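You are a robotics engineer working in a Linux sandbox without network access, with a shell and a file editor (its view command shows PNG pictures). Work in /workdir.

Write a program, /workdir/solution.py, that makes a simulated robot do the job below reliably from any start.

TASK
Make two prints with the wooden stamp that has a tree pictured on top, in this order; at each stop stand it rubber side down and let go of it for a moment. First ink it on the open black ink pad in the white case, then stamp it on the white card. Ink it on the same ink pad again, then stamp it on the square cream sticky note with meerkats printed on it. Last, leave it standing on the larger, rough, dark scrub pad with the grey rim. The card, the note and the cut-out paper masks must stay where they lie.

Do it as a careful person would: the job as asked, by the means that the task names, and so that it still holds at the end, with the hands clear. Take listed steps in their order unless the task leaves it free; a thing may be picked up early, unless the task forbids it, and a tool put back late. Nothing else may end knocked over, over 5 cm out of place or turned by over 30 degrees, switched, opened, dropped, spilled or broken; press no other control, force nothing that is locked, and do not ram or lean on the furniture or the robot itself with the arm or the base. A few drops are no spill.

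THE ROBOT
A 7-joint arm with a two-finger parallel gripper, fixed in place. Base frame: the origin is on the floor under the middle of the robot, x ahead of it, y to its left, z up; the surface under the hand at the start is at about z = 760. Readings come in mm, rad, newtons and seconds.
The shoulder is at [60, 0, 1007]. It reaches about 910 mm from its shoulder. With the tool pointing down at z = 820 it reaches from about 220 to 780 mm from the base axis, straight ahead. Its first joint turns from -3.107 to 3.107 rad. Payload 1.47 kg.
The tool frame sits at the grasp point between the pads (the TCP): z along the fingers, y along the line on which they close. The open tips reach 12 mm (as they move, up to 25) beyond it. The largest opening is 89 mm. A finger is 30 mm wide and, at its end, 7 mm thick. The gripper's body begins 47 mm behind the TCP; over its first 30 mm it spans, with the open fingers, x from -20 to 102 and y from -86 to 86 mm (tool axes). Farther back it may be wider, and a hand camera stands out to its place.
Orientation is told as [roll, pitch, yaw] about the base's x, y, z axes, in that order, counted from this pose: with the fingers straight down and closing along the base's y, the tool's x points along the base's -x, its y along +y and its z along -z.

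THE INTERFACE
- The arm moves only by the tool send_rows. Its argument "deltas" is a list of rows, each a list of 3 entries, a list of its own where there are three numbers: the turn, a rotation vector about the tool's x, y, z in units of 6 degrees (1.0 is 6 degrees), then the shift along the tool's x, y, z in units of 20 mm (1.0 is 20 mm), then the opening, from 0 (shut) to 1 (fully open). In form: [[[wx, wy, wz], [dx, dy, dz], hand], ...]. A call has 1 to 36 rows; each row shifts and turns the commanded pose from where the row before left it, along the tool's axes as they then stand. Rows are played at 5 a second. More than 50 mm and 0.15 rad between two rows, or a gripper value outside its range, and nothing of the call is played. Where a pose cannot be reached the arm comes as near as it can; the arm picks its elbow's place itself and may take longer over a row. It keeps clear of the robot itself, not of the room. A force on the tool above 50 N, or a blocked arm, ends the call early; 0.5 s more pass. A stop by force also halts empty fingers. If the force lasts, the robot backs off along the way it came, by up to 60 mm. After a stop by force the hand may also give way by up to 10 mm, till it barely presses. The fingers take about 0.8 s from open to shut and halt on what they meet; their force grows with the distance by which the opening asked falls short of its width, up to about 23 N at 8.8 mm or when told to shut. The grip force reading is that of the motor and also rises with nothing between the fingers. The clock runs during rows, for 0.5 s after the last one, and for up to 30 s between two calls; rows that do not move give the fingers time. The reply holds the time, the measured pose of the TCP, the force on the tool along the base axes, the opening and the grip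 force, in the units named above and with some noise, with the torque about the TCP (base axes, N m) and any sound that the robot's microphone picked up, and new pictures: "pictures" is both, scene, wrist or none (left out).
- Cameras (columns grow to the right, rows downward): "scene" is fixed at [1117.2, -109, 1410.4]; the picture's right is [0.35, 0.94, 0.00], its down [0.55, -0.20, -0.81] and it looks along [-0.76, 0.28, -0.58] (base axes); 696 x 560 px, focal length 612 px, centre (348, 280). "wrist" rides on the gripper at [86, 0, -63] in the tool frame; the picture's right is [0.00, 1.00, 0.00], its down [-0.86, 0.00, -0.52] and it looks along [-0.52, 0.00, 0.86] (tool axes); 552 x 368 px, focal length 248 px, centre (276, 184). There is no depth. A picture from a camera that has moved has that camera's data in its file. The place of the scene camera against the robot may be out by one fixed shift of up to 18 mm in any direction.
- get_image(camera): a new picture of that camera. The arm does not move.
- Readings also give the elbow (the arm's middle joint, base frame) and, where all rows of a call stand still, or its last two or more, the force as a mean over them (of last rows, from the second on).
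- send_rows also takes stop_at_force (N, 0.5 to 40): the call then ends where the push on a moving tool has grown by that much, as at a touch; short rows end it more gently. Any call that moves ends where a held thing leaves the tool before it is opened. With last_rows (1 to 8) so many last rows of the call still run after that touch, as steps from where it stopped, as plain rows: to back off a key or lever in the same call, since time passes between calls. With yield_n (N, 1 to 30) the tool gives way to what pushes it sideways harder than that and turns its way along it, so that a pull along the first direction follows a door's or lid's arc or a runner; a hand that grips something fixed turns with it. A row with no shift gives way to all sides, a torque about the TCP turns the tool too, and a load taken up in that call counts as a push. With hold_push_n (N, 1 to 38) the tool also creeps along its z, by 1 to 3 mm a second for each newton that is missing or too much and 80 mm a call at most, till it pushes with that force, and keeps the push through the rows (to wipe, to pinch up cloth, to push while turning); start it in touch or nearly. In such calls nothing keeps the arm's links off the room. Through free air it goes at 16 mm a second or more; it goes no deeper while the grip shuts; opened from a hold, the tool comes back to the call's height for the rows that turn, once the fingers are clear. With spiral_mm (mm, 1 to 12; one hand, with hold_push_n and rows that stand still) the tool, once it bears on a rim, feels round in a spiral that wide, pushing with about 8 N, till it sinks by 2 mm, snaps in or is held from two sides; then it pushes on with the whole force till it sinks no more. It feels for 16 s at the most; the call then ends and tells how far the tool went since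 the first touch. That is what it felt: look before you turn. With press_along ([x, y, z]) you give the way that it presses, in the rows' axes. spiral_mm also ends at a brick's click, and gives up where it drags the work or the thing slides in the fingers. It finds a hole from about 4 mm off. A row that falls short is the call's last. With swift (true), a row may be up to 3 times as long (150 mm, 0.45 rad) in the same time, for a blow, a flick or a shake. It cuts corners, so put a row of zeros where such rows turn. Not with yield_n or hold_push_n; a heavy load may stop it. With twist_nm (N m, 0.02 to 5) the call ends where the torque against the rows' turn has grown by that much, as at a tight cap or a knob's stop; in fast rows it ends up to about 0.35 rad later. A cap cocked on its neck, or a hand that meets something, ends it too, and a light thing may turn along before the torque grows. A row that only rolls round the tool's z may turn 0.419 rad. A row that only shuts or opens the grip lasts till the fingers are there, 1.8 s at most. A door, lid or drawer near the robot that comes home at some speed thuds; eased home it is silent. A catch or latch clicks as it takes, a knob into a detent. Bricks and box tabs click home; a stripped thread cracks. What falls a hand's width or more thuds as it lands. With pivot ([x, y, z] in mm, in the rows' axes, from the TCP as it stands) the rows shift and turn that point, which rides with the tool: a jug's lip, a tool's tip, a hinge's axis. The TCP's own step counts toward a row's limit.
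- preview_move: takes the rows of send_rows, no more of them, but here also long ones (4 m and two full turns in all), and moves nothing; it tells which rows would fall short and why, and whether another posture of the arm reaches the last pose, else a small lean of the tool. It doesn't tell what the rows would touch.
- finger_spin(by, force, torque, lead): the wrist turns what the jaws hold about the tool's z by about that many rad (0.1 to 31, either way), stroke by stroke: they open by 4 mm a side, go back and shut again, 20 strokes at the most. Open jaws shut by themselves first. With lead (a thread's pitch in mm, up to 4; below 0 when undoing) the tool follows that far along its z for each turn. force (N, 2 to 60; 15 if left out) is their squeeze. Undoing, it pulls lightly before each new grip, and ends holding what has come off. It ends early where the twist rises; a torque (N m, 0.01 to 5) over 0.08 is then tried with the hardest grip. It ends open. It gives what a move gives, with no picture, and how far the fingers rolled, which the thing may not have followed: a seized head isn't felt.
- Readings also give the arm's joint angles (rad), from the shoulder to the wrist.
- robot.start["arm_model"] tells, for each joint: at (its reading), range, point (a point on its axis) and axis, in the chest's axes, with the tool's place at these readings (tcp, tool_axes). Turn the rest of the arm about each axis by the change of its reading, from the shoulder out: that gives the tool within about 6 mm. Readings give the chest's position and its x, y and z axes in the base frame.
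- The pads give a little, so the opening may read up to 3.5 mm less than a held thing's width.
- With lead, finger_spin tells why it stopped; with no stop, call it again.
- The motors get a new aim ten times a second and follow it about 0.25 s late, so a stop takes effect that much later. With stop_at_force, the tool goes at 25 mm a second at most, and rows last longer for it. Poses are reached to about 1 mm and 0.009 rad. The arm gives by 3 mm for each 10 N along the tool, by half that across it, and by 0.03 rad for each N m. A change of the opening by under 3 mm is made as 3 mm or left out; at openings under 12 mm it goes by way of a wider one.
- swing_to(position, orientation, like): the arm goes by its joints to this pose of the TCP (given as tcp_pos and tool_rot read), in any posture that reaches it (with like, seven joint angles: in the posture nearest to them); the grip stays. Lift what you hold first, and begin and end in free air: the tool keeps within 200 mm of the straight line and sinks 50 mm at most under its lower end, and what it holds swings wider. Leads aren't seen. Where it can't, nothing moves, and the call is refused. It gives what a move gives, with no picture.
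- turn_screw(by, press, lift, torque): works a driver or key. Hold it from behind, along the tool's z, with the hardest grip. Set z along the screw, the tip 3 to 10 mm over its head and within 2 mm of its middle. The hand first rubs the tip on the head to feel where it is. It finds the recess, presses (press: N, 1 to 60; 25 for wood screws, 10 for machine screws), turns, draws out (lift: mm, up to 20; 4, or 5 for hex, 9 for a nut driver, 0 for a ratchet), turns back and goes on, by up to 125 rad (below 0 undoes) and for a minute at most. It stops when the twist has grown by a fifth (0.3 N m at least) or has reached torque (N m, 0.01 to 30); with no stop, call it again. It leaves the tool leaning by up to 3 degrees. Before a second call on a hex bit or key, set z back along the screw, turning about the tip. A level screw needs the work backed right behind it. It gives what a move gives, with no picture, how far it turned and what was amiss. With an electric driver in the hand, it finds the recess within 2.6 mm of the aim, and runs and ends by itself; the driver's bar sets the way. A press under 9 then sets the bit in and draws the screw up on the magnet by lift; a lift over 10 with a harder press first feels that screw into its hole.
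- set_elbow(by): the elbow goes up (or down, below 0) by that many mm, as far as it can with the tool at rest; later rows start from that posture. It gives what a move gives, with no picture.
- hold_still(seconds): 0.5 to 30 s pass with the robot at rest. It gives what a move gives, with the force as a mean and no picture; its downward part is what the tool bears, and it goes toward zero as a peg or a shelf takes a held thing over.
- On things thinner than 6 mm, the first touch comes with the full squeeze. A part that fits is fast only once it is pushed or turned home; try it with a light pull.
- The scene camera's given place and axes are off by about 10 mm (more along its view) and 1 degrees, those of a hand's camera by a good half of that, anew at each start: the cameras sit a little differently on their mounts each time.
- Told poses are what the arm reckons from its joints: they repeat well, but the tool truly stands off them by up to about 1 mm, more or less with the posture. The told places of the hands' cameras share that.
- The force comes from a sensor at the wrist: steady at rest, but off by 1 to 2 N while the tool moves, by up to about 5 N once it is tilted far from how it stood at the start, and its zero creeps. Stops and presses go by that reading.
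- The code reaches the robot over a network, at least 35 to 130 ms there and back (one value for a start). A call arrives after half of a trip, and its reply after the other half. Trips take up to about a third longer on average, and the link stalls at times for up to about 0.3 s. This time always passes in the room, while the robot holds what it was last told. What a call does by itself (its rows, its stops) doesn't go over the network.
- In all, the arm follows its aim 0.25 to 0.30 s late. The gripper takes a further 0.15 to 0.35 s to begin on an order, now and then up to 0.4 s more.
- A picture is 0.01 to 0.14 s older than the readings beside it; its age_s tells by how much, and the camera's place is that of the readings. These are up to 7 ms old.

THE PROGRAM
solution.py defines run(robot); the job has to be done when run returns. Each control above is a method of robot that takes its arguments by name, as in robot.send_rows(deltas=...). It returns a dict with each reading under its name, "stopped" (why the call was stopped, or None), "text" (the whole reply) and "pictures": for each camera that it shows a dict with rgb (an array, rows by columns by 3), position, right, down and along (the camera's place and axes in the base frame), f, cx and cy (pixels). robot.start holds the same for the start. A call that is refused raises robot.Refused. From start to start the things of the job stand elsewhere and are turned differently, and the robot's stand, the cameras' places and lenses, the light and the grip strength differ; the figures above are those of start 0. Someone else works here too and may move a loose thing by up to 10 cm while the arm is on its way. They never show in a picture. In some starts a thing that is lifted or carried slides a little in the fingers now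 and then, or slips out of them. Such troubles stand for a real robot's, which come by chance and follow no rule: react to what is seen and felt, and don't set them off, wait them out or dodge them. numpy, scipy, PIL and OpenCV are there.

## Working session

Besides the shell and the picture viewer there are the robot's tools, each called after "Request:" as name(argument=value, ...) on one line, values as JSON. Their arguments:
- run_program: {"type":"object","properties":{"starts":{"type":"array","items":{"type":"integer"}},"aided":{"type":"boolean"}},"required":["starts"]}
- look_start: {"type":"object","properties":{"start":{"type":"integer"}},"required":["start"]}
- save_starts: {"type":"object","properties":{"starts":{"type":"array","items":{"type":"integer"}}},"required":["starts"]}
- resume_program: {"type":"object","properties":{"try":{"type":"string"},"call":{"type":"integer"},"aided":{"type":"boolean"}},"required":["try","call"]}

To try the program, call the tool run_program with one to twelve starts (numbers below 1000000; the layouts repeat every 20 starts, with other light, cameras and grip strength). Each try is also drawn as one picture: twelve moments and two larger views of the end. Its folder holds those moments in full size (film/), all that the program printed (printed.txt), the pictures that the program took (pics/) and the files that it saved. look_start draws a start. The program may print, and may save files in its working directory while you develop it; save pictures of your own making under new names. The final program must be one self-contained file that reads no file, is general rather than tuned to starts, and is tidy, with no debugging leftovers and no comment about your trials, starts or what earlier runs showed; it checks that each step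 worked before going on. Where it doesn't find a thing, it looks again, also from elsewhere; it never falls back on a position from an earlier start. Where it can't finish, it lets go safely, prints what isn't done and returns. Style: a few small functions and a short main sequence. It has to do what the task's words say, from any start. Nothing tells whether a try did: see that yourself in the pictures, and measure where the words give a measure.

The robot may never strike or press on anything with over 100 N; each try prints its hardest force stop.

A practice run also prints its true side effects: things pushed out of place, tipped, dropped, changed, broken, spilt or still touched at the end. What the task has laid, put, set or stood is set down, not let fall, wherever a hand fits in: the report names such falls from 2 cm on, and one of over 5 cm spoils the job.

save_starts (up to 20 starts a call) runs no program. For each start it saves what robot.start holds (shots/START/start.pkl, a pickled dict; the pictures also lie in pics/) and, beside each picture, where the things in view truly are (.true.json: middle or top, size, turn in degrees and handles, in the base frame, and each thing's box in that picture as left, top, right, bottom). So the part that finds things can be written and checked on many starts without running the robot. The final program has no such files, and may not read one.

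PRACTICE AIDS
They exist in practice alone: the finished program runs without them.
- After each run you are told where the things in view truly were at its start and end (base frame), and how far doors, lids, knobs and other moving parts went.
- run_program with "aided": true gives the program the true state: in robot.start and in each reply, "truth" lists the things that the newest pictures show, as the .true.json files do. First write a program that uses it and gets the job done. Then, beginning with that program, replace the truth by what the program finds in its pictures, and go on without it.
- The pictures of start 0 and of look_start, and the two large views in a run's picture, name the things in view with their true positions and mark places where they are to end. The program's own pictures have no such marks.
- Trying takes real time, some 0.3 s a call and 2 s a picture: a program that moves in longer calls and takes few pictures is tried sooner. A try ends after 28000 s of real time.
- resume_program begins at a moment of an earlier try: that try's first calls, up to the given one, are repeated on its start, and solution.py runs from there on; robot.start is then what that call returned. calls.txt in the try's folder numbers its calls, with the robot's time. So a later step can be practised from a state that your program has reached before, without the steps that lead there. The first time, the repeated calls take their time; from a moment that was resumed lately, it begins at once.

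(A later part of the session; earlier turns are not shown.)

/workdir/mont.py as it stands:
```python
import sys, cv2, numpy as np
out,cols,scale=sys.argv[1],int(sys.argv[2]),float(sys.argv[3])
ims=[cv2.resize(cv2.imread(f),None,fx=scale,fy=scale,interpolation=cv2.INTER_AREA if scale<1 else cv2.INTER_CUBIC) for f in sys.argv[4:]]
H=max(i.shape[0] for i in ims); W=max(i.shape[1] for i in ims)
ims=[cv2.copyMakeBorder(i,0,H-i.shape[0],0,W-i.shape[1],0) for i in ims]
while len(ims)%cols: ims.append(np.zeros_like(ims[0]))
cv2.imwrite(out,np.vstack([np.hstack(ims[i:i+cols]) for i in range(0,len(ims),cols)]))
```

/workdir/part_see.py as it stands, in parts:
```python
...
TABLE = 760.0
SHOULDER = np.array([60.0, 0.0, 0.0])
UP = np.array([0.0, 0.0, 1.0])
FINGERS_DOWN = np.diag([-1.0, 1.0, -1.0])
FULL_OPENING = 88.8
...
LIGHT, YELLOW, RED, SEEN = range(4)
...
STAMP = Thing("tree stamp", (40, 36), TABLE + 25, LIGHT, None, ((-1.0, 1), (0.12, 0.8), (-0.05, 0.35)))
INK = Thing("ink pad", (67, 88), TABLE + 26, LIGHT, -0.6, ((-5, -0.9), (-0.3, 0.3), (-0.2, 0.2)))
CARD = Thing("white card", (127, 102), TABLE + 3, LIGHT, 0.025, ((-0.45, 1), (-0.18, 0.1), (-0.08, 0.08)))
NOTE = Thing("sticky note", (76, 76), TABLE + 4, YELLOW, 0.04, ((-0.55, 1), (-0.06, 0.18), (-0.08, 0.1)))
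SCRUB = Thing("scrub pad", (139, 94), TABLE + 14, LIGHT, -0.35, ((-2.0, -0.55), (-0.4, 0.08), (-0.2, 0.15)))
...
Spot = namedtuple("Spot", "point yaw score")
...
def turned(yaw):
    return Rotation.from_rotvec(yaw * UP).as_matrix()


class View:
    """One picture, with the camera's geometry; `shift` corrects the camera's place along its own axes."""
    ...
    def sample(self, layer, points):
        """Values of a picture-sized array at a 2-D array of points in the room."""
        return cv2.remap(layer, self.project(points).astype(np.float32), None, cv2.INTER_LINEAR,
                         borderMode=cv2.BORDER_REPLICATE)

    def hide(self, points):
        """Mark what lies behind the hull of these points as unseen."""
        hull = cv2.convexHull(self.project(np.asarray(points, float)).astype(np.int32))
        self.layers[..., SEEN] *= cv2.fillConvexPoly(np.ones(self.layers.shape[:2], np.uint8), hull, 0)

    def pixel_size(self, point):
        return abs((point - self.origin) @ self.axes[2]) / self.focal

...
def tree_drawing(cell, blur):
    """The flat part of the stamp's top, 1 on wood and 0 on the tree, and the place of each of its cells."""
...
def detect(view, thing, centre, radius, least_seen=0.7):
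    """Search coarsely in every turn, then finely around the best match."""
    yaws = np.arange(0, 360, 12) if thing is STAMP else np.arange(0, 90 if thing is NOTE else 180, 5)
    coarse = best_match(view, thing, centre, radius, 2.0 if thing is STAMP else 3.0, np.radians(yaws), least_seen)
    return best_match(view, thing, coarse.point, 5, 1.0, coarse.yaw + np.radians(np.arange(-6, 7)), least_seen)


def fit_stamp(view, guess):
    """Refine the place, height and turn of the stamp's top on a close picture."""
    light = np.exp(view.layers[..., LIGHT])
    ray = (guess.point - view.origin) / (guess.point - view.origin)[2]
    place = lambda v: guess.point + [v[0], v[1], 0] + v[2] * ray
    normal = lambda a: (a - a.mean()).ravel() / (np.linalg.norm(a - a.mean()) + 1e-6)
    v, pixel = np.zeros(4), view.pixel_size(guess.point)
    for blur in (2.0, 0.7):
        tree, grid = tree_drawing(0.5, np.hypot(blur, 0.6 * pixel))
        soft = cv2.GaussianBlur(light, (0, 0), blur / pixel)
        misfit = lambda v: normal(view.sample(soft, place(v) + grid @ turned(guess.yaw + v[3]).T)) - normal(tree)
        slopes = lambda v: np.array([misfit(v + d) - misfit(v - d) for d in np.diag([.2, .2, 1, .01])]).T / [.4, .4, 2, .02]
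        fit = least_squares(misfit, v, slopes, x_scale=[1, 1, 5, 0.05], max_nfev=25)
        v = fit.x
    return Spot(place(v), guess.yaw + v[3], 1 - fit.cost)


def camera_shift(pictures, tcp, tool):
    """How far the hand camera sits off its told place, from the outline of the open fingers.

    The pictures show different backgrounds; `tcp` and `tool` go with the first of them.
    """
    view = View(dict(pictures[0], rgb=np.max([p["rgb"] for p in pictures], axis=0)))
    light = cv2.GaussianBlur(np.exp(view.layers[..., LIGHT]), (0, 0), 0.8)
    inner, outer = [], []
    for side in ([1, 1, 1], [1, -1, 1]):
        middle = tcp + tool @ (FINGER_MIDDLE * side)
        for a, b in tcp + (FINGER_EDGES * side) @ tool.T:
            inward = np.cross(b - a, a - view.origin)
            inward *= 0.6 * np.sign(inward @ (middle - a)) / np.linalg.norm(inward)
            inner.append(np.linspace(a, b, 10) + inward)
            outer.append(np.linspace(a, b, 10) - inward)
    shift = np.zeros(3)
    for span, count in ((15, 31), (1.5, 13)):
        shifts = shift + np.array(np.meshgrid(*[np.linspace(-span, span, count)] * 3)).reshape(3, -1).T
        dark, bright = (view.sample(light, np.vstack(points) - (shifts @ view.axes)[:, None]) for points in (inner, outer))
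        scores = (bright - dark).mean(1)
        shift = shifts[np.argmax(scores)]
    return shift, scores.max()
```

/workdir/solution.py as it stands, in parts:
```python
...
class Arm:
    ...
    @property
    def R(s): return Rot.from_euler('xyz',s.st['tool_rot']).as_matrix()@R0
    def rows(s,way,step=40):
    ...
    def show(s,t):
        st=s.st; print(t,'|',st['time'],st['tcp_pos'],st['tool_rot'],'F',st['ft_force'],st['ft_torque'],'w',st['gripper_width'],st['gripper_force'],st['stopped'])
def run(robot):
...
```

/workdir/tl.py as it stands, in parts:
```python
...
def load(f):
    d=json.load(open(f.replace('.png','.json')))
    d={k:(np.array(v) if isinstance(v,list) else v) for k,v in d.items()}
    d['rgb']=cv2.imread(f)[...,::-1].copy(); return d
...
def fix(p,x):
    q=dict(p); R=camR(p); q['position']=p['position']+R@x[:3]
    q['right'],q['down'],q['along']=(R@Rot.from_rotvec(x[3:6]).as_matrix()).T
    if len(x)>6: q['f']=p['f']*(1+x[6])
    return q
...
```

```bash
cd /workdir; grep -o "^{'stopped.\{0,200\}" runs/002_start0/printed.txt | cut -c1-160
cat > part_act.py <<'EOF'


# ---------------------------------------------------------------- moving

# The hand points down; its camera side faces `heading`, and the fingers lean that way by `lean`.
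Pose = namedtuple("Pose", "point heading lean")


class Setback(Exception):
    """A step did not work and may be tried again."""


def wrapped(angle):
    return (angle + np.pi) % (2 * np.pi) - np.pi


def polar(point):
    """Distance and bearing from the shoulder."""
    x, y, _ = point - SHOULDER
    return np.hypot(x, y), np.arctan2(y, x)


def ahead(heading):
    return turned(heading)[:, 0]


def gap(a, b):
    return np.linalg.norm((a - b)[:2])


def at_height(pose, z):
    return pose._replace(point=np.array([*pose.point[:2], z]))


def tool_axes(pose):
    return Rotation.from_euler("yz", [-pose.lean, pose.heading]).as_matrix() @ np.diag([1.0, -1.0, -1.0])


def path(start, end, step):
    """Poses from `start` to `end`, round the shoulder, in steps that fit one row each."""
    ends = []
    for pose in (start, end):
        reach, bearing = polar(pose.point)
        ends.append(np.array([reach, bearing, pose.point[2], wrapped(pose.heading - bearing), pose.lean]))
    out, swing, rise, twist, lean = ends[1] - ends[0]
    length = np.linalg.norm([out, swing * max(ends[0][0], ends[1][0]), rise])
    count = int(max(length, np.hypot(swing + twist, lean) * 300) / step) + 1
    return [Pose(SHOULDER + reach * ahead(bearing) + z * UP, bearing + twist, lean)
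            for reach, bearing, z, twist, lean in np.linspace(*ends, count + 1)[1:]]


class Hand:
    """The arm, its gripper and its camera."""

    def __init__(self, robot):
        self.robot, self.reply = robot, robot.start
        self.opening, self.shift, self.aim = FULL_OPENING, np.zeros(3), self.pose()

    def frame(self):
        return np.array(self.reply["tcp_pos"]), Rotation.from_euler("xyz", self.reply["tool_rot"]).as_matrix() @ FINGERS_DOWN

    def pose(self):
        tcp, tool = self.frame()
        return Pose(tcp, np.arctan2(tool[0, 1], -tool[1, 1]), np.arcsin(tool[2, 0]))

    def holding(self):
        return self.opening == 0 and self.reply["gripper_width"] > 15

    def rows(self, poses, step):
        rows, last = [], self.aim
        for goal in poses:
            for pose in path(last, goal, step):
                axes = tool_axes(last)
                turn = Rotation.from_matrix(axes.T @ tool_axes(pose)).as_rotvec(degrees=True)
                rows.append([(turn / 6).tolist(), ((pose.point - last.point) @ axes / 20).tolist(), self.opening / FULL_OPENING])
                last = pose
        return rows

    def still(self, count):
        return [[[0, 0, 0], [0, 0, 0], self.opening / FULL_OPENING]] * count

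    def can_reach(self, *poses):
        """Whether the arm could follow these poses from where it is."""
        return "row" not in str(self.robot.preview_move(deltas=self.rows(poses, 200)).get("would fall short"))

    def play(self, rows, end, **options):
        """Send rows that lead to the pose `end`; False if they were stopped on the way."""
        for first in range(0, len(rows), 36):
            self.reply = self.robot.send_rows(deltas=rows[first:first + 36], **options)
            if self.reply["stopped"]:
                self.aim = self.pose()
                return False
        self.aim = end
        return True

    def move(self, *poses, step=35):
        """Go through free air and come to rest."""
        if not self.play(self.rows(poses, step) + self.still(1), poses[-1]):
            raise Setback(f"the arm {self.reply['stopped']}")
        if np.linalg.norm(self.frame()[0] - self.aim.point) > 6:
            self.aim = self.pose()
            raise Setback("the arm fell short of its aim")

    def feel(self, pose, step):
        """Go slowly toward the pose; True if something was touched first."""
        return not self.play(self.rows([pose], step), pose, stop_at_force=TOUCH)

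    def rise(self, z):
        if self.aim.point[2] < z - 1:
            self.move(at_height(self.aim, z), step=15)

    def grip(self, opening):
        if opening != self.opening:
            self.opening = opening
            self.play(self.still(3), self.aim)

    def swing(self, pose):
        """Go to a pose by the joints, into the plain posture with the elbow up."""
        angles = Rotation.from_matrix(tool_axes(pose) @ FINGERS_DOWN).as_euler("xyz")
        self.reply = self.robot.swing_to(position=pose.point.tolist(), orientation=angles.tolist(),
                                         like=[float(polar(pose.point)[1]), 0, 0, 2, 0, 1, 0])
        self.aim = self.pose()

    def picture(self, camera):
        return self.robot.get_image(camera=camera)["pictures"][camera]

    def view(self):
        """What the hand camera sees past the fingers."""
        view, (tcp, tool) = View(self.picture("wrist"), self.shift), self.frame()
        half = self.reply["gripper_width"] / 2
        tip = 15 + 13 * np.sqrt(max(0, 1 - half / 44.4))
        finger = np.array([(x, half + y, z) for x in (-18, 19) for y, z in ((-1, tip), (11, tip), (-1, -35), (32, -35))])
        for side in (1, -1):
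            view.hide(tcp + (finger * [1, side, 1]) @ tool.T)
        return view


# ---------------------------------------------------------------- finding things

def stamp_corners(stamp):
    box = np.array([(x, y, z) for x in (-23, 23) for y in (-21, 21) for z in (-27, 1)])
    return stamp.point + box @ turned(stamp.yaw).T


def see_stamp(view, near, radius):
    """The upright tree stamp on a close picture, or None."""
    rough = detect(view, STAMP, near, radius)
    stamp = fit_stamp(view, rough) if rough.score > 0.5 else rough
    return stamp if stamp.score > 0.85 and abs(stamp.point[2] - near[2]) < 45 else None


def see(view, thing, near, radius, least_seen=0.7):
    """The thing on a picture of the hand camera, or None."""
    if thing is STAMP:
        return see_stamp(view, near, radius)
    spot = detect(view, thing, near, radius, least_seen)
    return spot if spot.score > 0.62 else None


def viewpoint(point, height):
    reach, bearing = polar(point)
    return Pose(SHOULDER + np.clip(reach - 30, 280, 735) * ahead(bearing) + (point[2] + height) * UP, bearing, LEAN)


class Finder:
    """Finds things, and remembers where each was last seen."""

    def __init__(self, hand):
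        self.hand, self.last = hand, {}
        scene = View(hand.robot.start["pictures"]["scene"])
        for thing in (STAMP, INK, CARD, NOTE, SCRUB):
            self.last.update({thing: point for point in self.spotted(scene, thing, SHOULDER, 850, 0.7)})

    @staticmethod
    def spotted(view, thing, centre, radius, least_score):
        spot = detect(view, thing, np.array([*centre[:2], thing.top]), radius)
        return [spot.point] if spot.score > least_score else []

    def look_from(self, pose):
        self.hand.rise(min(pose.point[2], TABLE + 110))
        self.hand.move(pose)
        return self.hand.view()

    def guesses(self, thing):
        """Places worth a close look: the last one, what the fixed camera sees, what a sweep of the table shows."""
        if thing in self.last:
            yield self.last[thing]
        yield from self.spotted(View(self.hand.picture("scene")), thing, SHOULDER, 850, 0.7)
        middle = polar(np.mean(list(self.last.values()) or [self.hand.aim.point], axis=0))[1]
        for swing in (0, 0.7, -0.7, 1.4, -1.4):
            bearing = float(np.clip(middle + swing, -2.8, 2.8))
            for reach in (600, 330):
                view = self.look_from(Pose(SHOULDER + reach * ahead(bearing) + (TABLE + 270) * UP, bearing, 0.44))
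                yield from self.spotted(view, thing, self.hand.aim.point + 50 * ahead(bearing), 380, 0.55)
                yield from self.spotted(View(self.hand.picture("scene")), thing, SHOULDER, 850, 0.8) if swing == 0.7 else []

    def find(self, thing):
        """Where the thing is now, from a close look straight at it."""
        for point in self.guesses(thing):
            for _ in range(3):
                spot = see(self.look_from(viewpoint(point, 150)), thing, point, 130, 0.55)
                if spot is None:
                    break
                centred, point = gap(spot.point, point) < 45, spot.point
                if centred:
                    self.last[thing] = point
                    return spot
        raise Setback(f"the {thing.name} is not to be seen")


# ---------------------------------------------------------------- the job

LEAN = np.radians(15)
TOUCH = 3.0
CLEAR_OPENING = 58.0
CARRY_HEIGHT = TABLE + 42


def grip_pose(foot, heading, lean):
    """The hand round a stamp that stands at `foot`, with the lowest corner of the fingers 7 mm up."""
    height = 7 + 23 * np.cos(lean) + 15 * np.sin(lean)
    return Pose(foot + height * UP - (height - 18) * np.tan(lean) * ahead(heading), heading, lean)


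def square_headings(spot):
    """The four headings along the spot's edges, the most outward one first."""
    bearing = polar(spot.point)[1]
    headings = [spot.yaw + k * np.pi / 2 for k in range(4)]
    return sorted((h for h in headings if abs(wrapped(h - bearing)) < 2.8), key=lambda h: abs(wrapped(h - bearing)))


def nearest_square(yaw, heading):
    return heading + wrapped(4 * (yaw - heading)) / 4


def approach(goal, heading, lean):
    """Poses with the stamp in hand: short of the goal so that it is in view, over it, and on it."""
    down = grip_pose(goal.point, heading, lean)
    over = at_height(down, down.point[2] + CARRY_HEIGHT - goal.point[2])
    return over._replace(point=over.point - 55 * ahead(heading)), over, down


def place_heading(hand, goal, lean, *before):
    for heading in square_headings(goal)[:1] + [polar(goal.point)[1]] + square_headings(goal)[1:]:
        short, over, down = approach(goal, heading, lean)
        spare = down._replace(point=down.point + 8 * ahead(polar(goal.point)[1]) - 4 * UP)
        if hand.can_reach(*before, short, over, spare):
            return heading
    return None


def plan_grip(hand, stamp, goal):
    """A grip on the stamp with which the arm also reaches the goal."""
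    for lean in (LEAN, np.radians(24), np.radians(32), 0.0):
        for heading in square_headings(stamp):
            grip = grip_pose(stamp.point - 25 * UP, heading, lean)
            way = (at_height(grip, grip.point[2] + 40), grip, at_height(grip, grip.point[2] + 20))
            if hand.can_reach(*way) and place_heading(hand, goal, lean, *way) is not None:
                return grip
    raise Setback("the arm cannot reach both the stamp and its goal")


def pick_up(hand, stamp, grip):
    """Check the stamp's place from just above, take it and lift it. Returns its top in the tool frame."""
    hand.grip(CLEAR_OPENING)
    for _ in range(4):
        hand.move(at_height(grip, grip.point[2] + 36))
        last, stamp = stamp, see_stamp(hand.view(), stamp.point, 110)
        if stamp is None:
            raise Setback("the stamp is no longer under the hand")
        grip = grip_pose(stamp.point - 25 * UP, nearest_square(stamp.yaw, grip.heading), grip.lean)
        if gap(stamp.point, last.point) < 6:
            break
    hand.move(at_height(grip, grip.point[2] + 26))
    if hand.feel(grip, 8):
        raise Setback("the fingers met something beside the stamp")
    hand.grip(0)
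    if not 32 < hand.reply["gripper_width"] < 44:
        raise Setback("the fingers did not close on the stamp's sides")
    hand.rise(grip.point[2] + CARRY_HEIGHT - (stamp.point[2] - 25))
    return (stamp.point - grip.point) @ tool_axes(grip), stamp.yaw - grip.heading


def stamp_in_hand(hand, view, held):
    """Where the held stamp is; it may have slid since it was taken."""
    if not hand.holding():
        raise Setback("the stamp slipped out of the fingers")
    tcp, tool = hand.frame()
    expected = Spot(tcp + tool @ held[0], hand.aim.heading + held[1], 1.0)
    seen = fit_stamp(view, expected)
    return seen if seen.score > 0.7 and np.linalg.norm(seen.point - expected.point) < 20 else expected


def carry(hand, finder, thing, goal, held):
    """Bring the stamp over the thing, checking from close by that it is still there. Returns the pose to set it down."""
    lean = hand.aim.lean
    for _ in range(4):
        heading = place_heading(hand, goal, lean)
        if heading is None:
            raise Setback(f"the {thing.name} is out of reach")
        short, over, down = approach(goal, heading, lean)
        hand.move(short, step=25)
        view = hand.view()
        stamp = stamp_in_hand(hand, view, held)
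        view.hide(stamp_corners(stamp))
        seen = see(view, thing, goal.point, 6, 0.35)
        if seen is not None:
            return down._replace(point=goal.point + hand.frame()[0] - (stamp.point - 25 * UP))
        goal = finder.find(thing)
        hand.move(at_height(hand.aim, short.point[2]))
    raise Setback(f"the {thing.name} does not stay in place")


def set_down(hand, down):
    """Lower the stamp till it touches, press it briefly, let go and draw the hand up."""
    hand.move(at_height(down, hand.aim.point[2]), at_height(down, down.point[2] + 9), step=15)
    touched = hand.feel(at_height(down, down.point[2] - 8), 3)
    if not (touched and hand.holding()):
        raise Setback("the stamp did not come to stand on its goal")
    rest = hand.aim
    pressed = at_height(rest, rest.point[2] - 2)
    hand.play(hand.rows([pressed], 1) + hand.still(3) + hand.rows([pressed], 1)[:0], pressed)
    hand.play(hand.rows([rest], 1), rest)
    hand.grip(CLEAR_OPENING)
    hand.play(hand.still(5), hand.aim)
    hand.rise(rest.point[2] + 36)


def stands_on(finder, thing, goal):
    """Whether the stamp is seen standing upright near the middle of the thing."""
    finder.last[STAMP] = goal.point + 25 * UP
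    view = finder.look_from(viewpoint(goal.point, 150))
    stamp = see_stamp(view, finder.last[STAMP], 60)
    if stamp is None:
        return False
    view.hide(stamp_corners(stamp))
    spot = see(view, thing, goal.point, 110, 0.45)
    return spot is not None and gap(stamp.point, spot.point) < min(thing.size) / 2 - 15


def visit(hand, finder, thing):
    """One stop: the stamp ends standing on the thing, with the hand well above it."""
    hand.grip(FULL_OPENING)
    goal = finder.find(thing)
    stamp = finder.find(STAMP)
    held = pick_up(hand, stamp, plan_grip(hand, stamp, goal))
    down = carry(hand, finder, thing, goal, held)
    set_down(hand, down)
    hand.grip(FULL_OPENING)
    if not stands_on(finder, thing, goal._replace(point=finder.last[thing])):
        raise Setback(f"the stamp is not seen standing on the {thing.name}")


def get_ready(hand, finder):
    """Turn the camera outward over the table and calibrate it."""
    start = hand.robot.start["pictures"]["wrist"]
    point = finder.last.get(INK, hand.aim.point * [1, 1, 0] + TABLE * UP)
    hand.swing(at_height(viewpoint(point, 0), TABLE + 200))
    hand.shift, _ = camera_shift([hand.picture("wrist"), start], *hand.frame())


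def run(robot):
    hand = Hand(robot)
    finder = Finder(hand)
    get_ready(hand, finder)
    for thing in (INK, CARD, INK, NOTE, SCRUB):
        for _ in range(3):
            try:
                visit(hand, finder, thing)
                break
            except Setback as trouble:
                print(thing.name, trouble)
                if hand.holding():
                    return
                hand.grip(CLEAR_OPENING)
                hand.rise(TABLE + 110)
        else:
            return
    print("done")
EOF
cat > part_dev.py <<'EOF'


import pickle as _pk, traceback as _tb, time as _tm
_L = []
class _R:
    def __init__(s, r): s._r = r; s.start = r.start; s.Refused = r.Refused; s.n = 0
    def __getattr__(s, name):
        f = getattr(s._r, name)
        def g(**k):
            try: o = f(**k)
            except s._r.Refused as e:
                _L.append(('refused', s.n, name, str(e))); raise
            s.n += 1
            _L.append(('call', s.n, name, k, {a: b for a, b in o.items() if a not in ('pictures',)}))
            return o
        return g
def _wrap(name):
    f = globals()[name]
    def g(*a, **k):
        o = f(*a, **k)
        _L.append(('fn', name, [x.name if isinstance(x, Thing) else tuple(x) if isinstance(x, tuple) else x for x in a if isinstance(x, (tuple, np.ndarray, int, float))], tuple(o) if isinstance(o, tuple) and not any(isinstance(x, tuple) for x in o) else repr(o)))
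        return o
    globals()[name] = g
for _n in ('detect', 'fit_stamp', 'camera_shift', 'plan_grip', 'carry', 'stands_on'):
    if _n in globals(): _wrap(_n)
_play = Hand.play
def _p(self, *a, **k):
    o = _play(self, *a, **k); _L.append(('aim', tuple(self.aim), tuple(self.pose()))); return o
Hand.play = _p
_run = run
def run(robot):
    _L.clear(); _L.append(('start', {a: b for a, b in robot.start.items() if a != 'pictures'}))
    try: _run(_R(robot))
    finally: _pk.dump(_L, open('log.pkl', 'wb'))
EOF
cat part_see.py part_act.py part_dev.py > solution.py
cat > rd.py <<'EOF'
import sys,pickle,numpy as np
np.set_printoptions(precision=1,suppress=True,linewidth=200)
NM={'tree stamp':'wooden tree stamp','ink pad':'black ink pad','white card':'white stamped card','sticky note':'stamped sticky note','scrub pad':'stamp scrub pad'}
def read(d,mode):
    L=pickle.load(open(d+'/log.pkl','rb')); T={}; n=0
    for e in L:
        if e[0] in('start','call'):
            o=e[-1]
            for t in o.get('truth',[]): T[t['name']]=t
        if e[0]=='call':
            n=e[1]
            if e[2]=='preview_move':
                if 'p' in mode: print(n,'preview',o['text'][:150])
            elif e[2]!='get_image' and ('c' in mode or (o.get('stopped') and 's' in mode)):
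                print(n,e[2][:5],len(e[3].get('deltas',[])),'t',o['time'],np.array(o['tcp_pos']),'F',np.array(o['ft_force']),'w',o['gripper_width'],(o['stopped'] or '')[:90], np.array(o['joint angles']) if 'j' in mode else '')
        elif e[0]=='aim' and 'a' in mode: print('      err',e[2][0]-e[1][0],np.degrees((np.array(e[2][1:])-e[1][1:]+np.pi)%(2*np.pi)-np.pi))
        elif e[0]=='refused': print(e)
        elif e[0]=='fn' and 'f' in mode:
            if e[1] in('detect','fit_stamp'):
                nm=e[2][0] if e[1]=='detect' else 'tree stamp'; t=T.get(NM[nm]); o=e[3]
                if e[1]=='detect' and nm=='tree stamp' and o[2]>.8: continue
                err=o[0]-[*t['centre'][:2],t['foot_top_z'][1] if 'foot_top_z' in t else 763] if t else None
                ye=(np.degrees(o[1])-t['yaw']+45)%90-45 if t and 'yaw' in t else 0
                print(f'  {n} {e[1]} {nm} {o[2]:.2f} at',o[0].round(),'err',err,f'{ye:.1f}', t.get('tilt','') if t else '')
            elif e[1]=='plan_grip': print('  grip',e[3][0],np.degrees(e[3][1:]))
            elif e[1]!='carry': print('  ',e[1],e[3])
if __name__=='__main__':
    for d in sys.argv[2:]: print('==',d); read(d,sys.argv[1])
EOF
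```

```text
{'stopped': None, 'text': 'would fall short: row 3, 4 (row 3: the arm is stretched; short by 27.0 mm and 0.0 rad; no clear posture reaches the last pose from he
{'stopped': None, 'text': 'every row is in reach', 'every row is in reach': '', 'truth': [{'name': 'wooden tree stamp', 'centre': [372.0, -71.0, 772.0], 'size':
```

Request:
run_program(starts=[0], aided=true)

```text
start 0: the program ran to its end; ended at 28 s after 17 calls; force stops 0; side effects: none; picture: runs/003_start0/film.png
truly, at the start (base frame, mm): wooden tree stamp middle [372.0, -71.0, 772.0], turned -95.0 degrees; black ink pad middle [693.0, 288.0, 777.0], turned -84.0 degrees; white stamped card middle [559.0, 505.0, 763.0], its own corners [[508.0, 569.0, 763.0], [508.0, 442.0, 763.0], [610.0, 442.0, 763.0], [610.0, 569.0, 763.0]], 100% lying open; stamped sticky note middle [538.0, 357.0, 765.0], its own corners [[500.0, 395.0, 763.0], [501.0, 319.0, 763.0], [576.0, 319.0, 768.0], [575.0, 395.0, 768.0]], 100% lying open; stamp scrub pad middle [279.0, 553.0, 767.0], turned -94.0 degrees; cream card middle [515.0, -10.0, 760.0], its own corners [[475.0, 40.0, 760.0], [481.0, -64.0, 760.0], [555.0, -61.0, 760.0], [549.0, 44.0, 760.0]], 100% lying open; curled spare mask middle [510.0, 255.0, 764.0], its own corners [[495.0, 289.0, 763.0], [496.0, 221.0, 763.0], [534.0, 243.0, 767.0], [537.0, 254.0, 767.0]], 100% lying open; curled spare mask middle [581.0, 281.0, 764.0], its own corners [[574.0, 318.0, 764.0], [558.0, 253.0, 764.0], [603.0, 264.0, 766.0], [608.0, 274.0, 766.0]], 100% lying open; lid of the red ink pad middle [647.0, 0.0, 777.0], turned to -0.0 degrees (shut 0.0, open 170.0); red ink pad middle [650.0, 0.0, 767.0], turned -90.0 degrees;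 blue card middle [510.0, -150.0, 760.0], its own corners [[477.0, -95.0, 760.0], [469.0, -200.0, 760.0], [543.0, -205.0, 760.0], [551.0, -100.0, 760.0]], 100% lying open; ink pad lid middle [693.0, 288.0, 767.0], turned -84.0 degrees; lid of the blue ink pad middle [647.0, -150.0, 777.0], turned to -0.0 degrees (shut 0.0, open 170.0); blue ink pad middle [650.0, -150.0, 767.0], turned -90.0 degrees; grid paper pad middle [617.0, 429.0, 761.0], turned -90.0 degrees; flat meerkat mask middle [524.0, 469.0, 764.0], its own corners [[510.0, 503.0, 764.0], [510.0, 435.0, 763.0], [549.0, 457.0, 764.0], [551.0, 468.0, 764.0]], 100% lying open
truly, at the end (base frame, mm): wooden tree stamp middle [616.0, 182.0, 772.0], turned -82.0 degrees; black ink pad middle [693.0, 288.0, 777.0], turned -84.0 degrees; white stamped card middle [559.0, 505.0, 763.0], its own corners [[508.0, 569.0, 763.0], [508.0, 442.0, 763.0], [610.0, 442.0, 763.0], [610.0, 569.0, 763.0]], 100% lying open; stamped sticky note middle [538.0, 357.0, 765.0], its own corners [[500.0, 395.0, 763.0], [501.0, 319.0, 763.0], [576.0, 319.0, 768.0], [575.0, 395.0, 768.0]], 100% lying open; stamp scrub pad middle [279.0, 553.0, 767.0], turned -94.0 degrees; curled spare mask middle [581.0, 281.0, 764.0], its own corners [[574.0, 318.0, 764.0], [558.0, 253.0, 764.0], [603.0, 264.0, 766.0], [608.0, 274.0, 766.0]], 100% lying open; ink pad lid middle [693.0, 288.0, 767.0], turned -84.0 degrees; curled spare mask middle [510.0, 255.0, 764.0], its own corners [[495.0, 289.0, 763.0], [496.0, 221.0, 763.0], [534.0, 243.0, 767.0], [537.0, 254.0, 767.0]], 100% lying open; grid paper pad middle [617.0, 429.0, 761.0], turned -90.0 degrees; lid of the red ink pad middle [647.0, 0.0, 777.0], turned to -0.0 degrees (shut 0.0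, open 170.0); red ink pad middle [650.0, 0.0, 767.0], turned -90.0 degrees; cream card middle [515.0, -10.0, 760.0], its own corners [[475.0, 40.0, 760.0], [481.0, -64.0, 760.0], [555.0, -61.0, 760.0], [549.0, 44.0, 760.0]], 100% lying open; flat meerkat mask middle [524.0, 469.0, 764.0], its own corners [[510.0, 503.0, 764.0], [510.0, 435.0, 763.0], [549.0, 457.0, 764.0], [551.0, 468.0, 764.0]], 100% lying open; star cling stamp middle [876.0, 315.0, 762.0], turned -100.0 degrees; grass cling stamp middle [876.0, 390.0, 762.0], turned -84.0 degrees; large acrylic block middle [698.0, 539.0, 771.0], turned -86.0 degrees
truly, parts that move: lid of the red ink pad turns from 0 (shut) to 170 (open) degrees: -0 at the start, -0 to -0 on the way, -0 at the end; lid of the blue ink pad turns from 0 (shut) to 170 (open) degrees: -0 at the start, -0 to -0 on the way, -0 at the end; lid of the green ink pad turns from 0 (shut) to 170 (open) degrees: -0 at the start, -0 to -0 on the way, -0 at the end
ink pad the arm stopped in row 20: the held thing left the tool; the commanded pose is now the measured one
```

```bash
cd /workdir; python3 rd.py cafp runs/003_start0; python3 mont.py v/a.png 3 0.8 $(ls runs/003_start0/pics/*wrist.png | tail -3) $(ls runs/003_start0/film/* | tail -3); ls runs/003_start0/film
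```

```text
== runs/003_start0
  0 detect ink pad 0.98 at [686. 260. 786.] err [ -7.2 -27.5   0. ] 1.0 0
  0 detect white card 0.79 at [545. 478. 763.] err [-14.5 -27.4   0. ] 0.0 
  0 detect sticky note 0.76 at [523. 330. 764.] err [-15. -27.   1.] 0.0 
  0 detect scrub pad 0.98 at [266. 522. 774.] err [-12.7 -31.    0. ] -1.0 0
1 swing 0 t 7.4 [658.4 248.9 959.3] F [-0.5 -0.5 -0.3] w 88.8  
   camera_shift (array([4.2, 4.8, 5.2]), np.float32(0.48222584))
3 send_ 2 t 8.9 [657.5 248.6 936.3] F [ 0.  -0.7  0.5] w 88.8  
      err [-0.6 -0.3  0.3] [-0.1  0. ]
  4 detect ink pad 0.98 at [697. 290. 786.] err [4.2 1.6 0. ] 0.0 0
5 send_ 18 t 13.2 [326.6 -91.5 934.8] F [-0.2 -0.7 -0.2] w 88.8  
      err [ 0.8 -0.9 -0.2] [0.3 0.2]
  6 fit_stamp tree stamp 0.99 at [374. -71. 779.] err [ 1.9  0.5 -6. ] 0.5 0
7 preview every row is in reach
8 preview every row is in reach
  grip [369.8 -70.2 787.1] [355.5  15. ]
9 send_ 3 t 15.3 [326.7 -91.6 934.5] F [-0.3 -0.4 -0.3] w 58.0  
      err [ 0.9 -1.  -0.5] [0.3 0.1]
10 send_ 5 t 17.1 [370.6 -71.2 822.8] F [-0.2 -0.5  0.4] w 58.0  
      err [ 0.8 -1.  -0.3] [ 0.  -0.2]
  11 fit_stamp tree stamp 0.95 at [371. -70. 780.] err [-1.3  0.6 -5.4] 0.5 0
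12 send_ 2 t 18.2 [367.2 -71.3 813.6] F [-0.1 -0.6 -0.2] w 58.0  
      err [ 0.6 -1.2 -0.1] [-0.  -0.2]
13 send_ 4 t 19.9 [367.3 -71.  788.1] F [ 0.1 -0.5 -0.2] w 58.0  
      err [ 0.7 -0.9  0.4] [-0.  -0.2]
14 send_ 3 t 22.2 [367.3 -71.1 787.7] F [ 0.  -0.3  0.1] w 40.5  
      err [ 0.7 -1.   0. ] [-0.  -0.1]
15 send_ 5 t 23.8 [367.4 -70.8 835.8] F [-0.5 -0.3 -0.4] w 40.5  
      err [ 0.8 -0.7  0.7] [-0.   0.1]
16 preview every row is in reach
17 send_ 23 t 28.4 [624.6 227.3 835.6] F [-0.5 -0.3  0.1] w 16.0 stopped in row 20: the held thing left the tool; the commanded pose is now the measured on 
      err [0. 0. 0.] [0. 0.]
00_0s.png
01_0s.png
02_7s.png
03_7s.png
04_13s.png
05_13s.png
06_20s.png
07_20s.png
08_28s.png
09_28s.png
10_28s.png
11_28s.png
```

View /workdir/v/a.png

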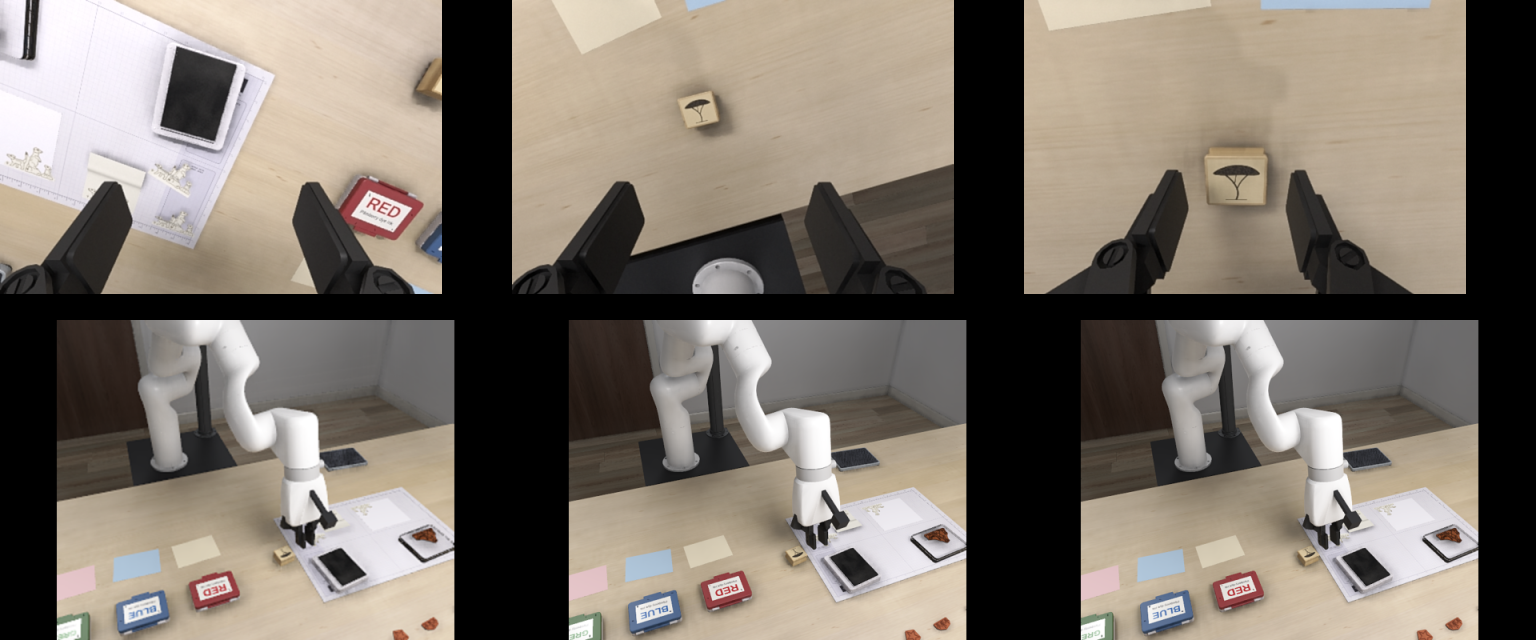

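```bash
cd /workdir; python3 - <<'EOF'
from tl import *
import part_see as S
np.set_printoptions(precision=2,suppress=True)
F=sorted(glob.glob('runs/002_start0/pics/*wrist.png')); P=[load(f) for f in F]
x=np.array([5,4.6,1.4,*np.radians([-.38,.1,-.11]),.0225])
ims=[]
for p in (P[1],P[2],P[11],load('runs/003_start0/pics/011_wrist.png')):
    for v in (S.View(p,[4.2,4.8,5.2]),S.View(fix(p,x))):
        s=S.fit_stamp(v,S.Spot(np.array([372,-71,785.]),np.radians(-95),1)); print(s.point,np.degrees(s.yaw).round(1),round(s.score,3),end=' | ')
    print()
    tree,grid=S.tree_drawing(0.1,0.15)
    l=v.sample(np.exp(v.layers[...,0]),s.point+grid@S.turned(s.yaw).T); l/=np.percentile(l,80)
    ims.append((np.dstack([l,l,tree*.9])*220).clip(0,255).astype(np.uint8)[::-1])
cv2.imwrite('v/a.png',np.hstack(ims))
EOF
```

```text
Traceback (most recent call last):
  File "<stdin>", line 7, in <module>
  File "/workdir/tl.py", line 5, in load
    d=json.load(open(f.replace('.png','.json')))
                ~~~~^^^^^^^^^^^^^^^^^^^^^^^^^^^
FileNotFoundError: [Errno 2] No such file or directory: 'runs/003_start0/pics/011_wrist.json'
```

View /workdir/v/a.png

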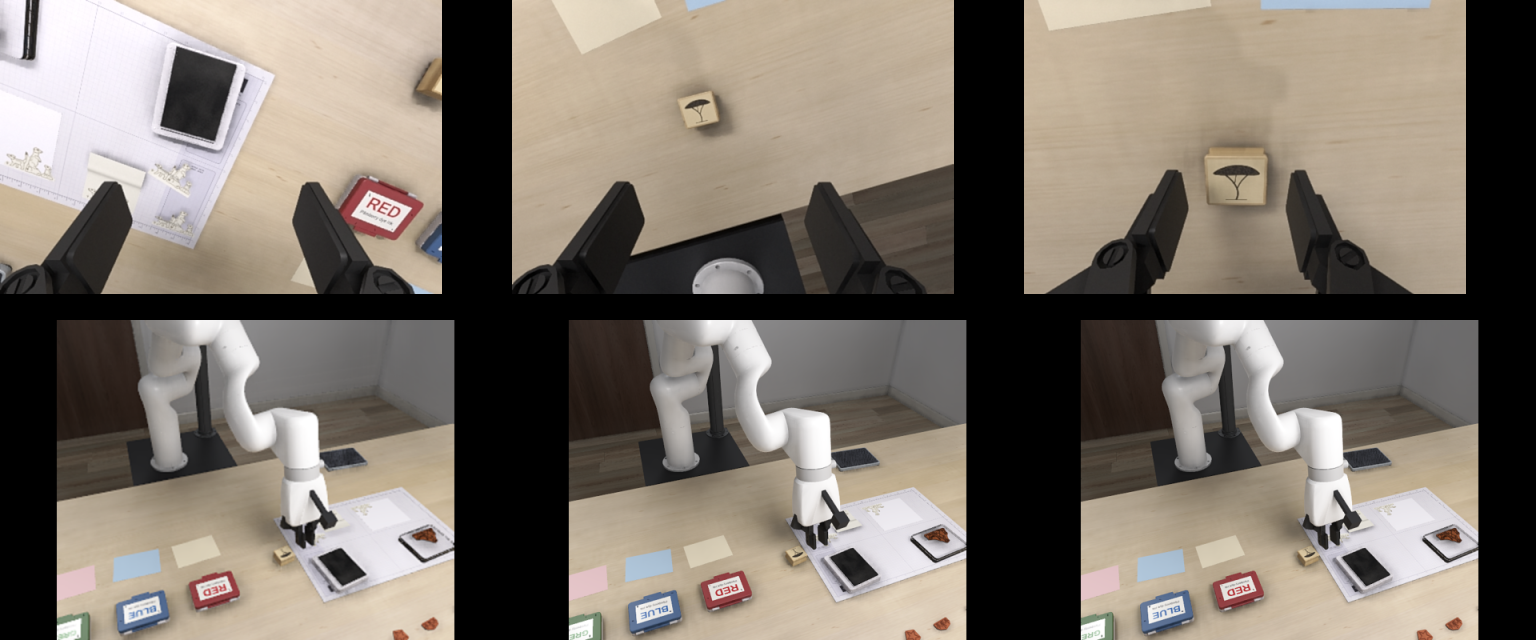

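```bash
cd /workdir; ls runs/003_start0/pics/*.png | tr '\n' ' '; python3 - <<'EOF'
from tl import *
import part_see as S
np.set_printoptions(precision=2,suppress=True)
F=sorted(glob.glob('runs/002_start0/pics/*wrist.png')); P=[load(f) for f in F]
x=np.array([5,4.6,1.4,*np.radians([-.38,.1,-.11]),.0225])
ims=[]; print()
for p in (P[1],P[2],P[11],load(sorted(glob.glob('runs/003_start0/pics/*wrist.png'))[-1])):
    for v in (S.View(p,[4.2,4.8,5.2]),S.View(fix(p,x))):
        s=S.fit_stamp(v,S.Spot(np.array([372,-71,785.]),np.radians(-95),1)); print(s.point,np.degrees(s.yaw).round(1),round(s.score,3),end=' | ')
    print()
    tree,grid=S.tree_drawing(0.1,0.15)
    l=v.sample(np.exp(v.layers[...,0]),s.point+grid@S.turned(s.yaw).T); l/=np.percentile(l,80)
    ims.append((np.dstack([l,l,tree*.9])*220).clip(0,255).astype(np.uint8)[::-1])
cv2.imwrite('v/a.png',np.hstack(ims))
EOF
```

```text
runs/003_start0/pics/000_scene.png runs/003_start0/pics/000_wrist.png runs/003_start0/pics/003_wrist.png runs/003_start0/pics/005_wrist.png runs/003_start0/pics/008_wrist.png runs/003_start0/pics/013_wrist.png 
[371.93 -70.5  779.9 ] -94.3 0.993 | [370.5  -71.57 779.68] -94.2 0.993 | 
[371.38 -70.36 781.72] -94.5 0.993 | [370.85 -71.42 782.87] -94.4 0.993 | 
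[372.26 -71.06 783.06] -94.6 0.984 | [372.22 -72.11 784.9 ] -94.5 0.984 | 
[370.59 -70.36 779.52] -94.6 0.954 | [370.15 -71.41 780.78] -94.4 0.954 | 
```

View /workdir/v/a.png

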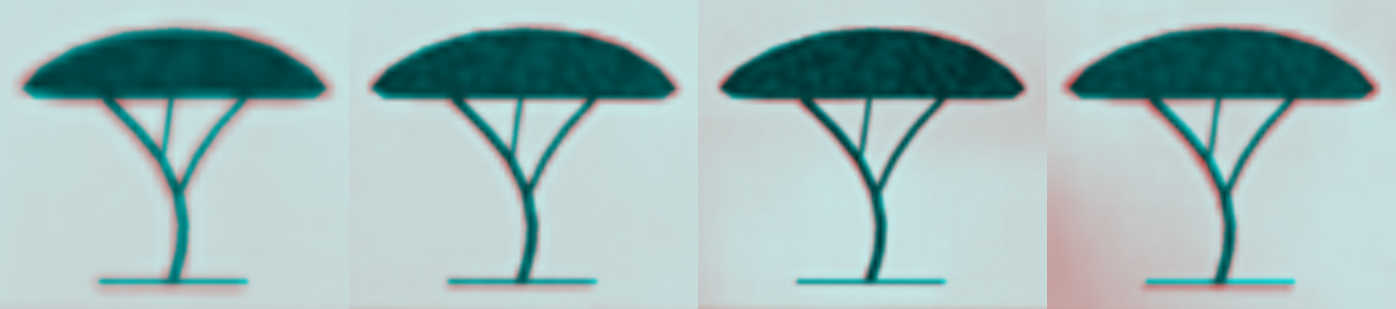

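```bash
cd /workdir; python3 - <<'EOF'
s=open('part_see.py').read()
a=s.index('def fit_stamp'); b=s.index('def camera_shift')
s=s[:a]+'''def fit_stamp(view, guess):
    """Refine the place, height and turn of the stamp's top on a close picture."""
    pixel, sight = view.pixel_size(guess.point), guess.point - view.origin
    tree, grid = tree_drawing(0.35, 0.7 * pixel)
    light, probes = np.exp(view.layers[..., LIGHT]), np.diag([0.2, 0.2, 1, 0.01])

    def detail(image, blur):
        image = cv2.GaussianBlur(image, (0, 0), blur / 0.35) - cv2.GaussianBlur(image, (0, 0), 3 * blur / 0.35)
        return (image - image.mean()).ravel() / (np.linalg.norm(image - image.mean()) + 1e-6)

    def spot(change, score=0.0):
        return Spot(guess.point + [*change[:2], 0] + change[2] * sight / sight[2], guess.yaw + change[3], score)

    def misfit(change, blur, wanted):
        point, yaw, _ = spot(change)
        return detail(view.sample(light, point + grid @ turned(yaw).T), blur) - wanted

    def slopes(change, *args):
        return np.array([(misfit(change + d, *args) - misfit(change - d, *args)) / (2 * d.sum()) for d in probes]).T

    change = np.zeros(4)
    for blur in (2.5, 1.2, 0.6):
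        fit = least_squares(misfit, change, slopes, x_scale=probes.diagonal(), max_nfev=20, args=(blur, detail(tree, blur)))
        change = fit.x
    return spot(change, 1 - fit.cost)


'''+s[b:]
open('part_see.py','w').write(s)
s=open('part_act.py').read()
s=s.replace('''like=[float(polar(pose.point)[1]), 0, 0, 2, 0, 1, 0])
        self.aim = self.pose()''','''like=[float(polar(pose.point)[1]), 0, 0, 2, 0, 1, 0])
        self.aim = self.pose() if self.reply["stopped"] else pose''')
s=s.replace('''self.reply["gripper_width"] > 15''','''self.reply["gripper_width"] > 30''')
s=s.replace('''return "row" not in str(self.robot.preview_move(deltas=self.rows(poses, 200)).get("would fall short"))''','''return "would fall short" not in self.robot.preview_move(deltas=self.rows(poses, 200))["text"]''')
s=s.replace('''                if hand.holding():
                    return
''','''                if hand.holding():
                    return
                if hand.opening == 0:
                    finder.last[STAMP] = np.array([*hand.aim.point[:2], STAMP.top])
''')
s=s.replace("for _ in range(3):\n            try:","for _ in range(5):\n            try:")
s=s.replace("stamp.score > 0.85","stamp.score > 0.8")
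s=s.replace('''    hand.play(hand.rows([pressed], 1) + hand.still(3) + hand.rows([pressed], 1)[:0], pressed)''','''    hand.play(hand.rows([pressed], 1) + hand.still(3), pressed)''')
open('part_act.py','w').write(s)
EOF
cat part_see.py part_act.py part_dev.py > solution.py
python3 - <<'EOF'
from tl import *
import part_see as S, time
np.set_printoptions(precision=2,suppress=True)
F=sorted(glob.glob('runs/002_start0/pics/*wrist.png')); P=[load(f) for f in F]
x=np.array([5,4.6,1.4,*np.radians([-.38,.1,-.11]),.0225])
for p in (P[1],P[2],P[11],P[12],load(sorted(glob.glob('runs/003_start0/pics/*wrist.png'))[-1])):
    t=time.time()
    for v in (S.View(p,[4.2,4.8,5.2]),S.View(fix(p,x))):
        s=S.fit_stamp(v,S.Spot(np.array([373,-73,789.]),np.radians(-99),1)); print(s.point,np.degrees(s.yaw).round(1),round(s.score,3),end=' | ')
    print(round(time.time()-t,2))
EOF
```

```text
[372.7  -70.57 782.76] -94.5 0.98 | [371.3  -71.64 782.58] -94.3 0.981 | 0.3
[372.05 -70.47 783.32] -94.6 0.982 | [371.54 -71.53 784.5 ] -94.5 0.983 | 0.29
[372.52 -71.02 783.45] -94.5 0.975 | [372.52 -72.08 785.37] -94.4 0.975 | 0.32
[371.59 -70.96 783.4 ] -95.2 0.955 | [371.61 -72.03 785.34] -95.1 0.955 | 0.37
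[372.2  -70.54 783.29] -94.6 0.977 | [371.79 -71.59 784.59] -94.5 0.977 | 0.41
```

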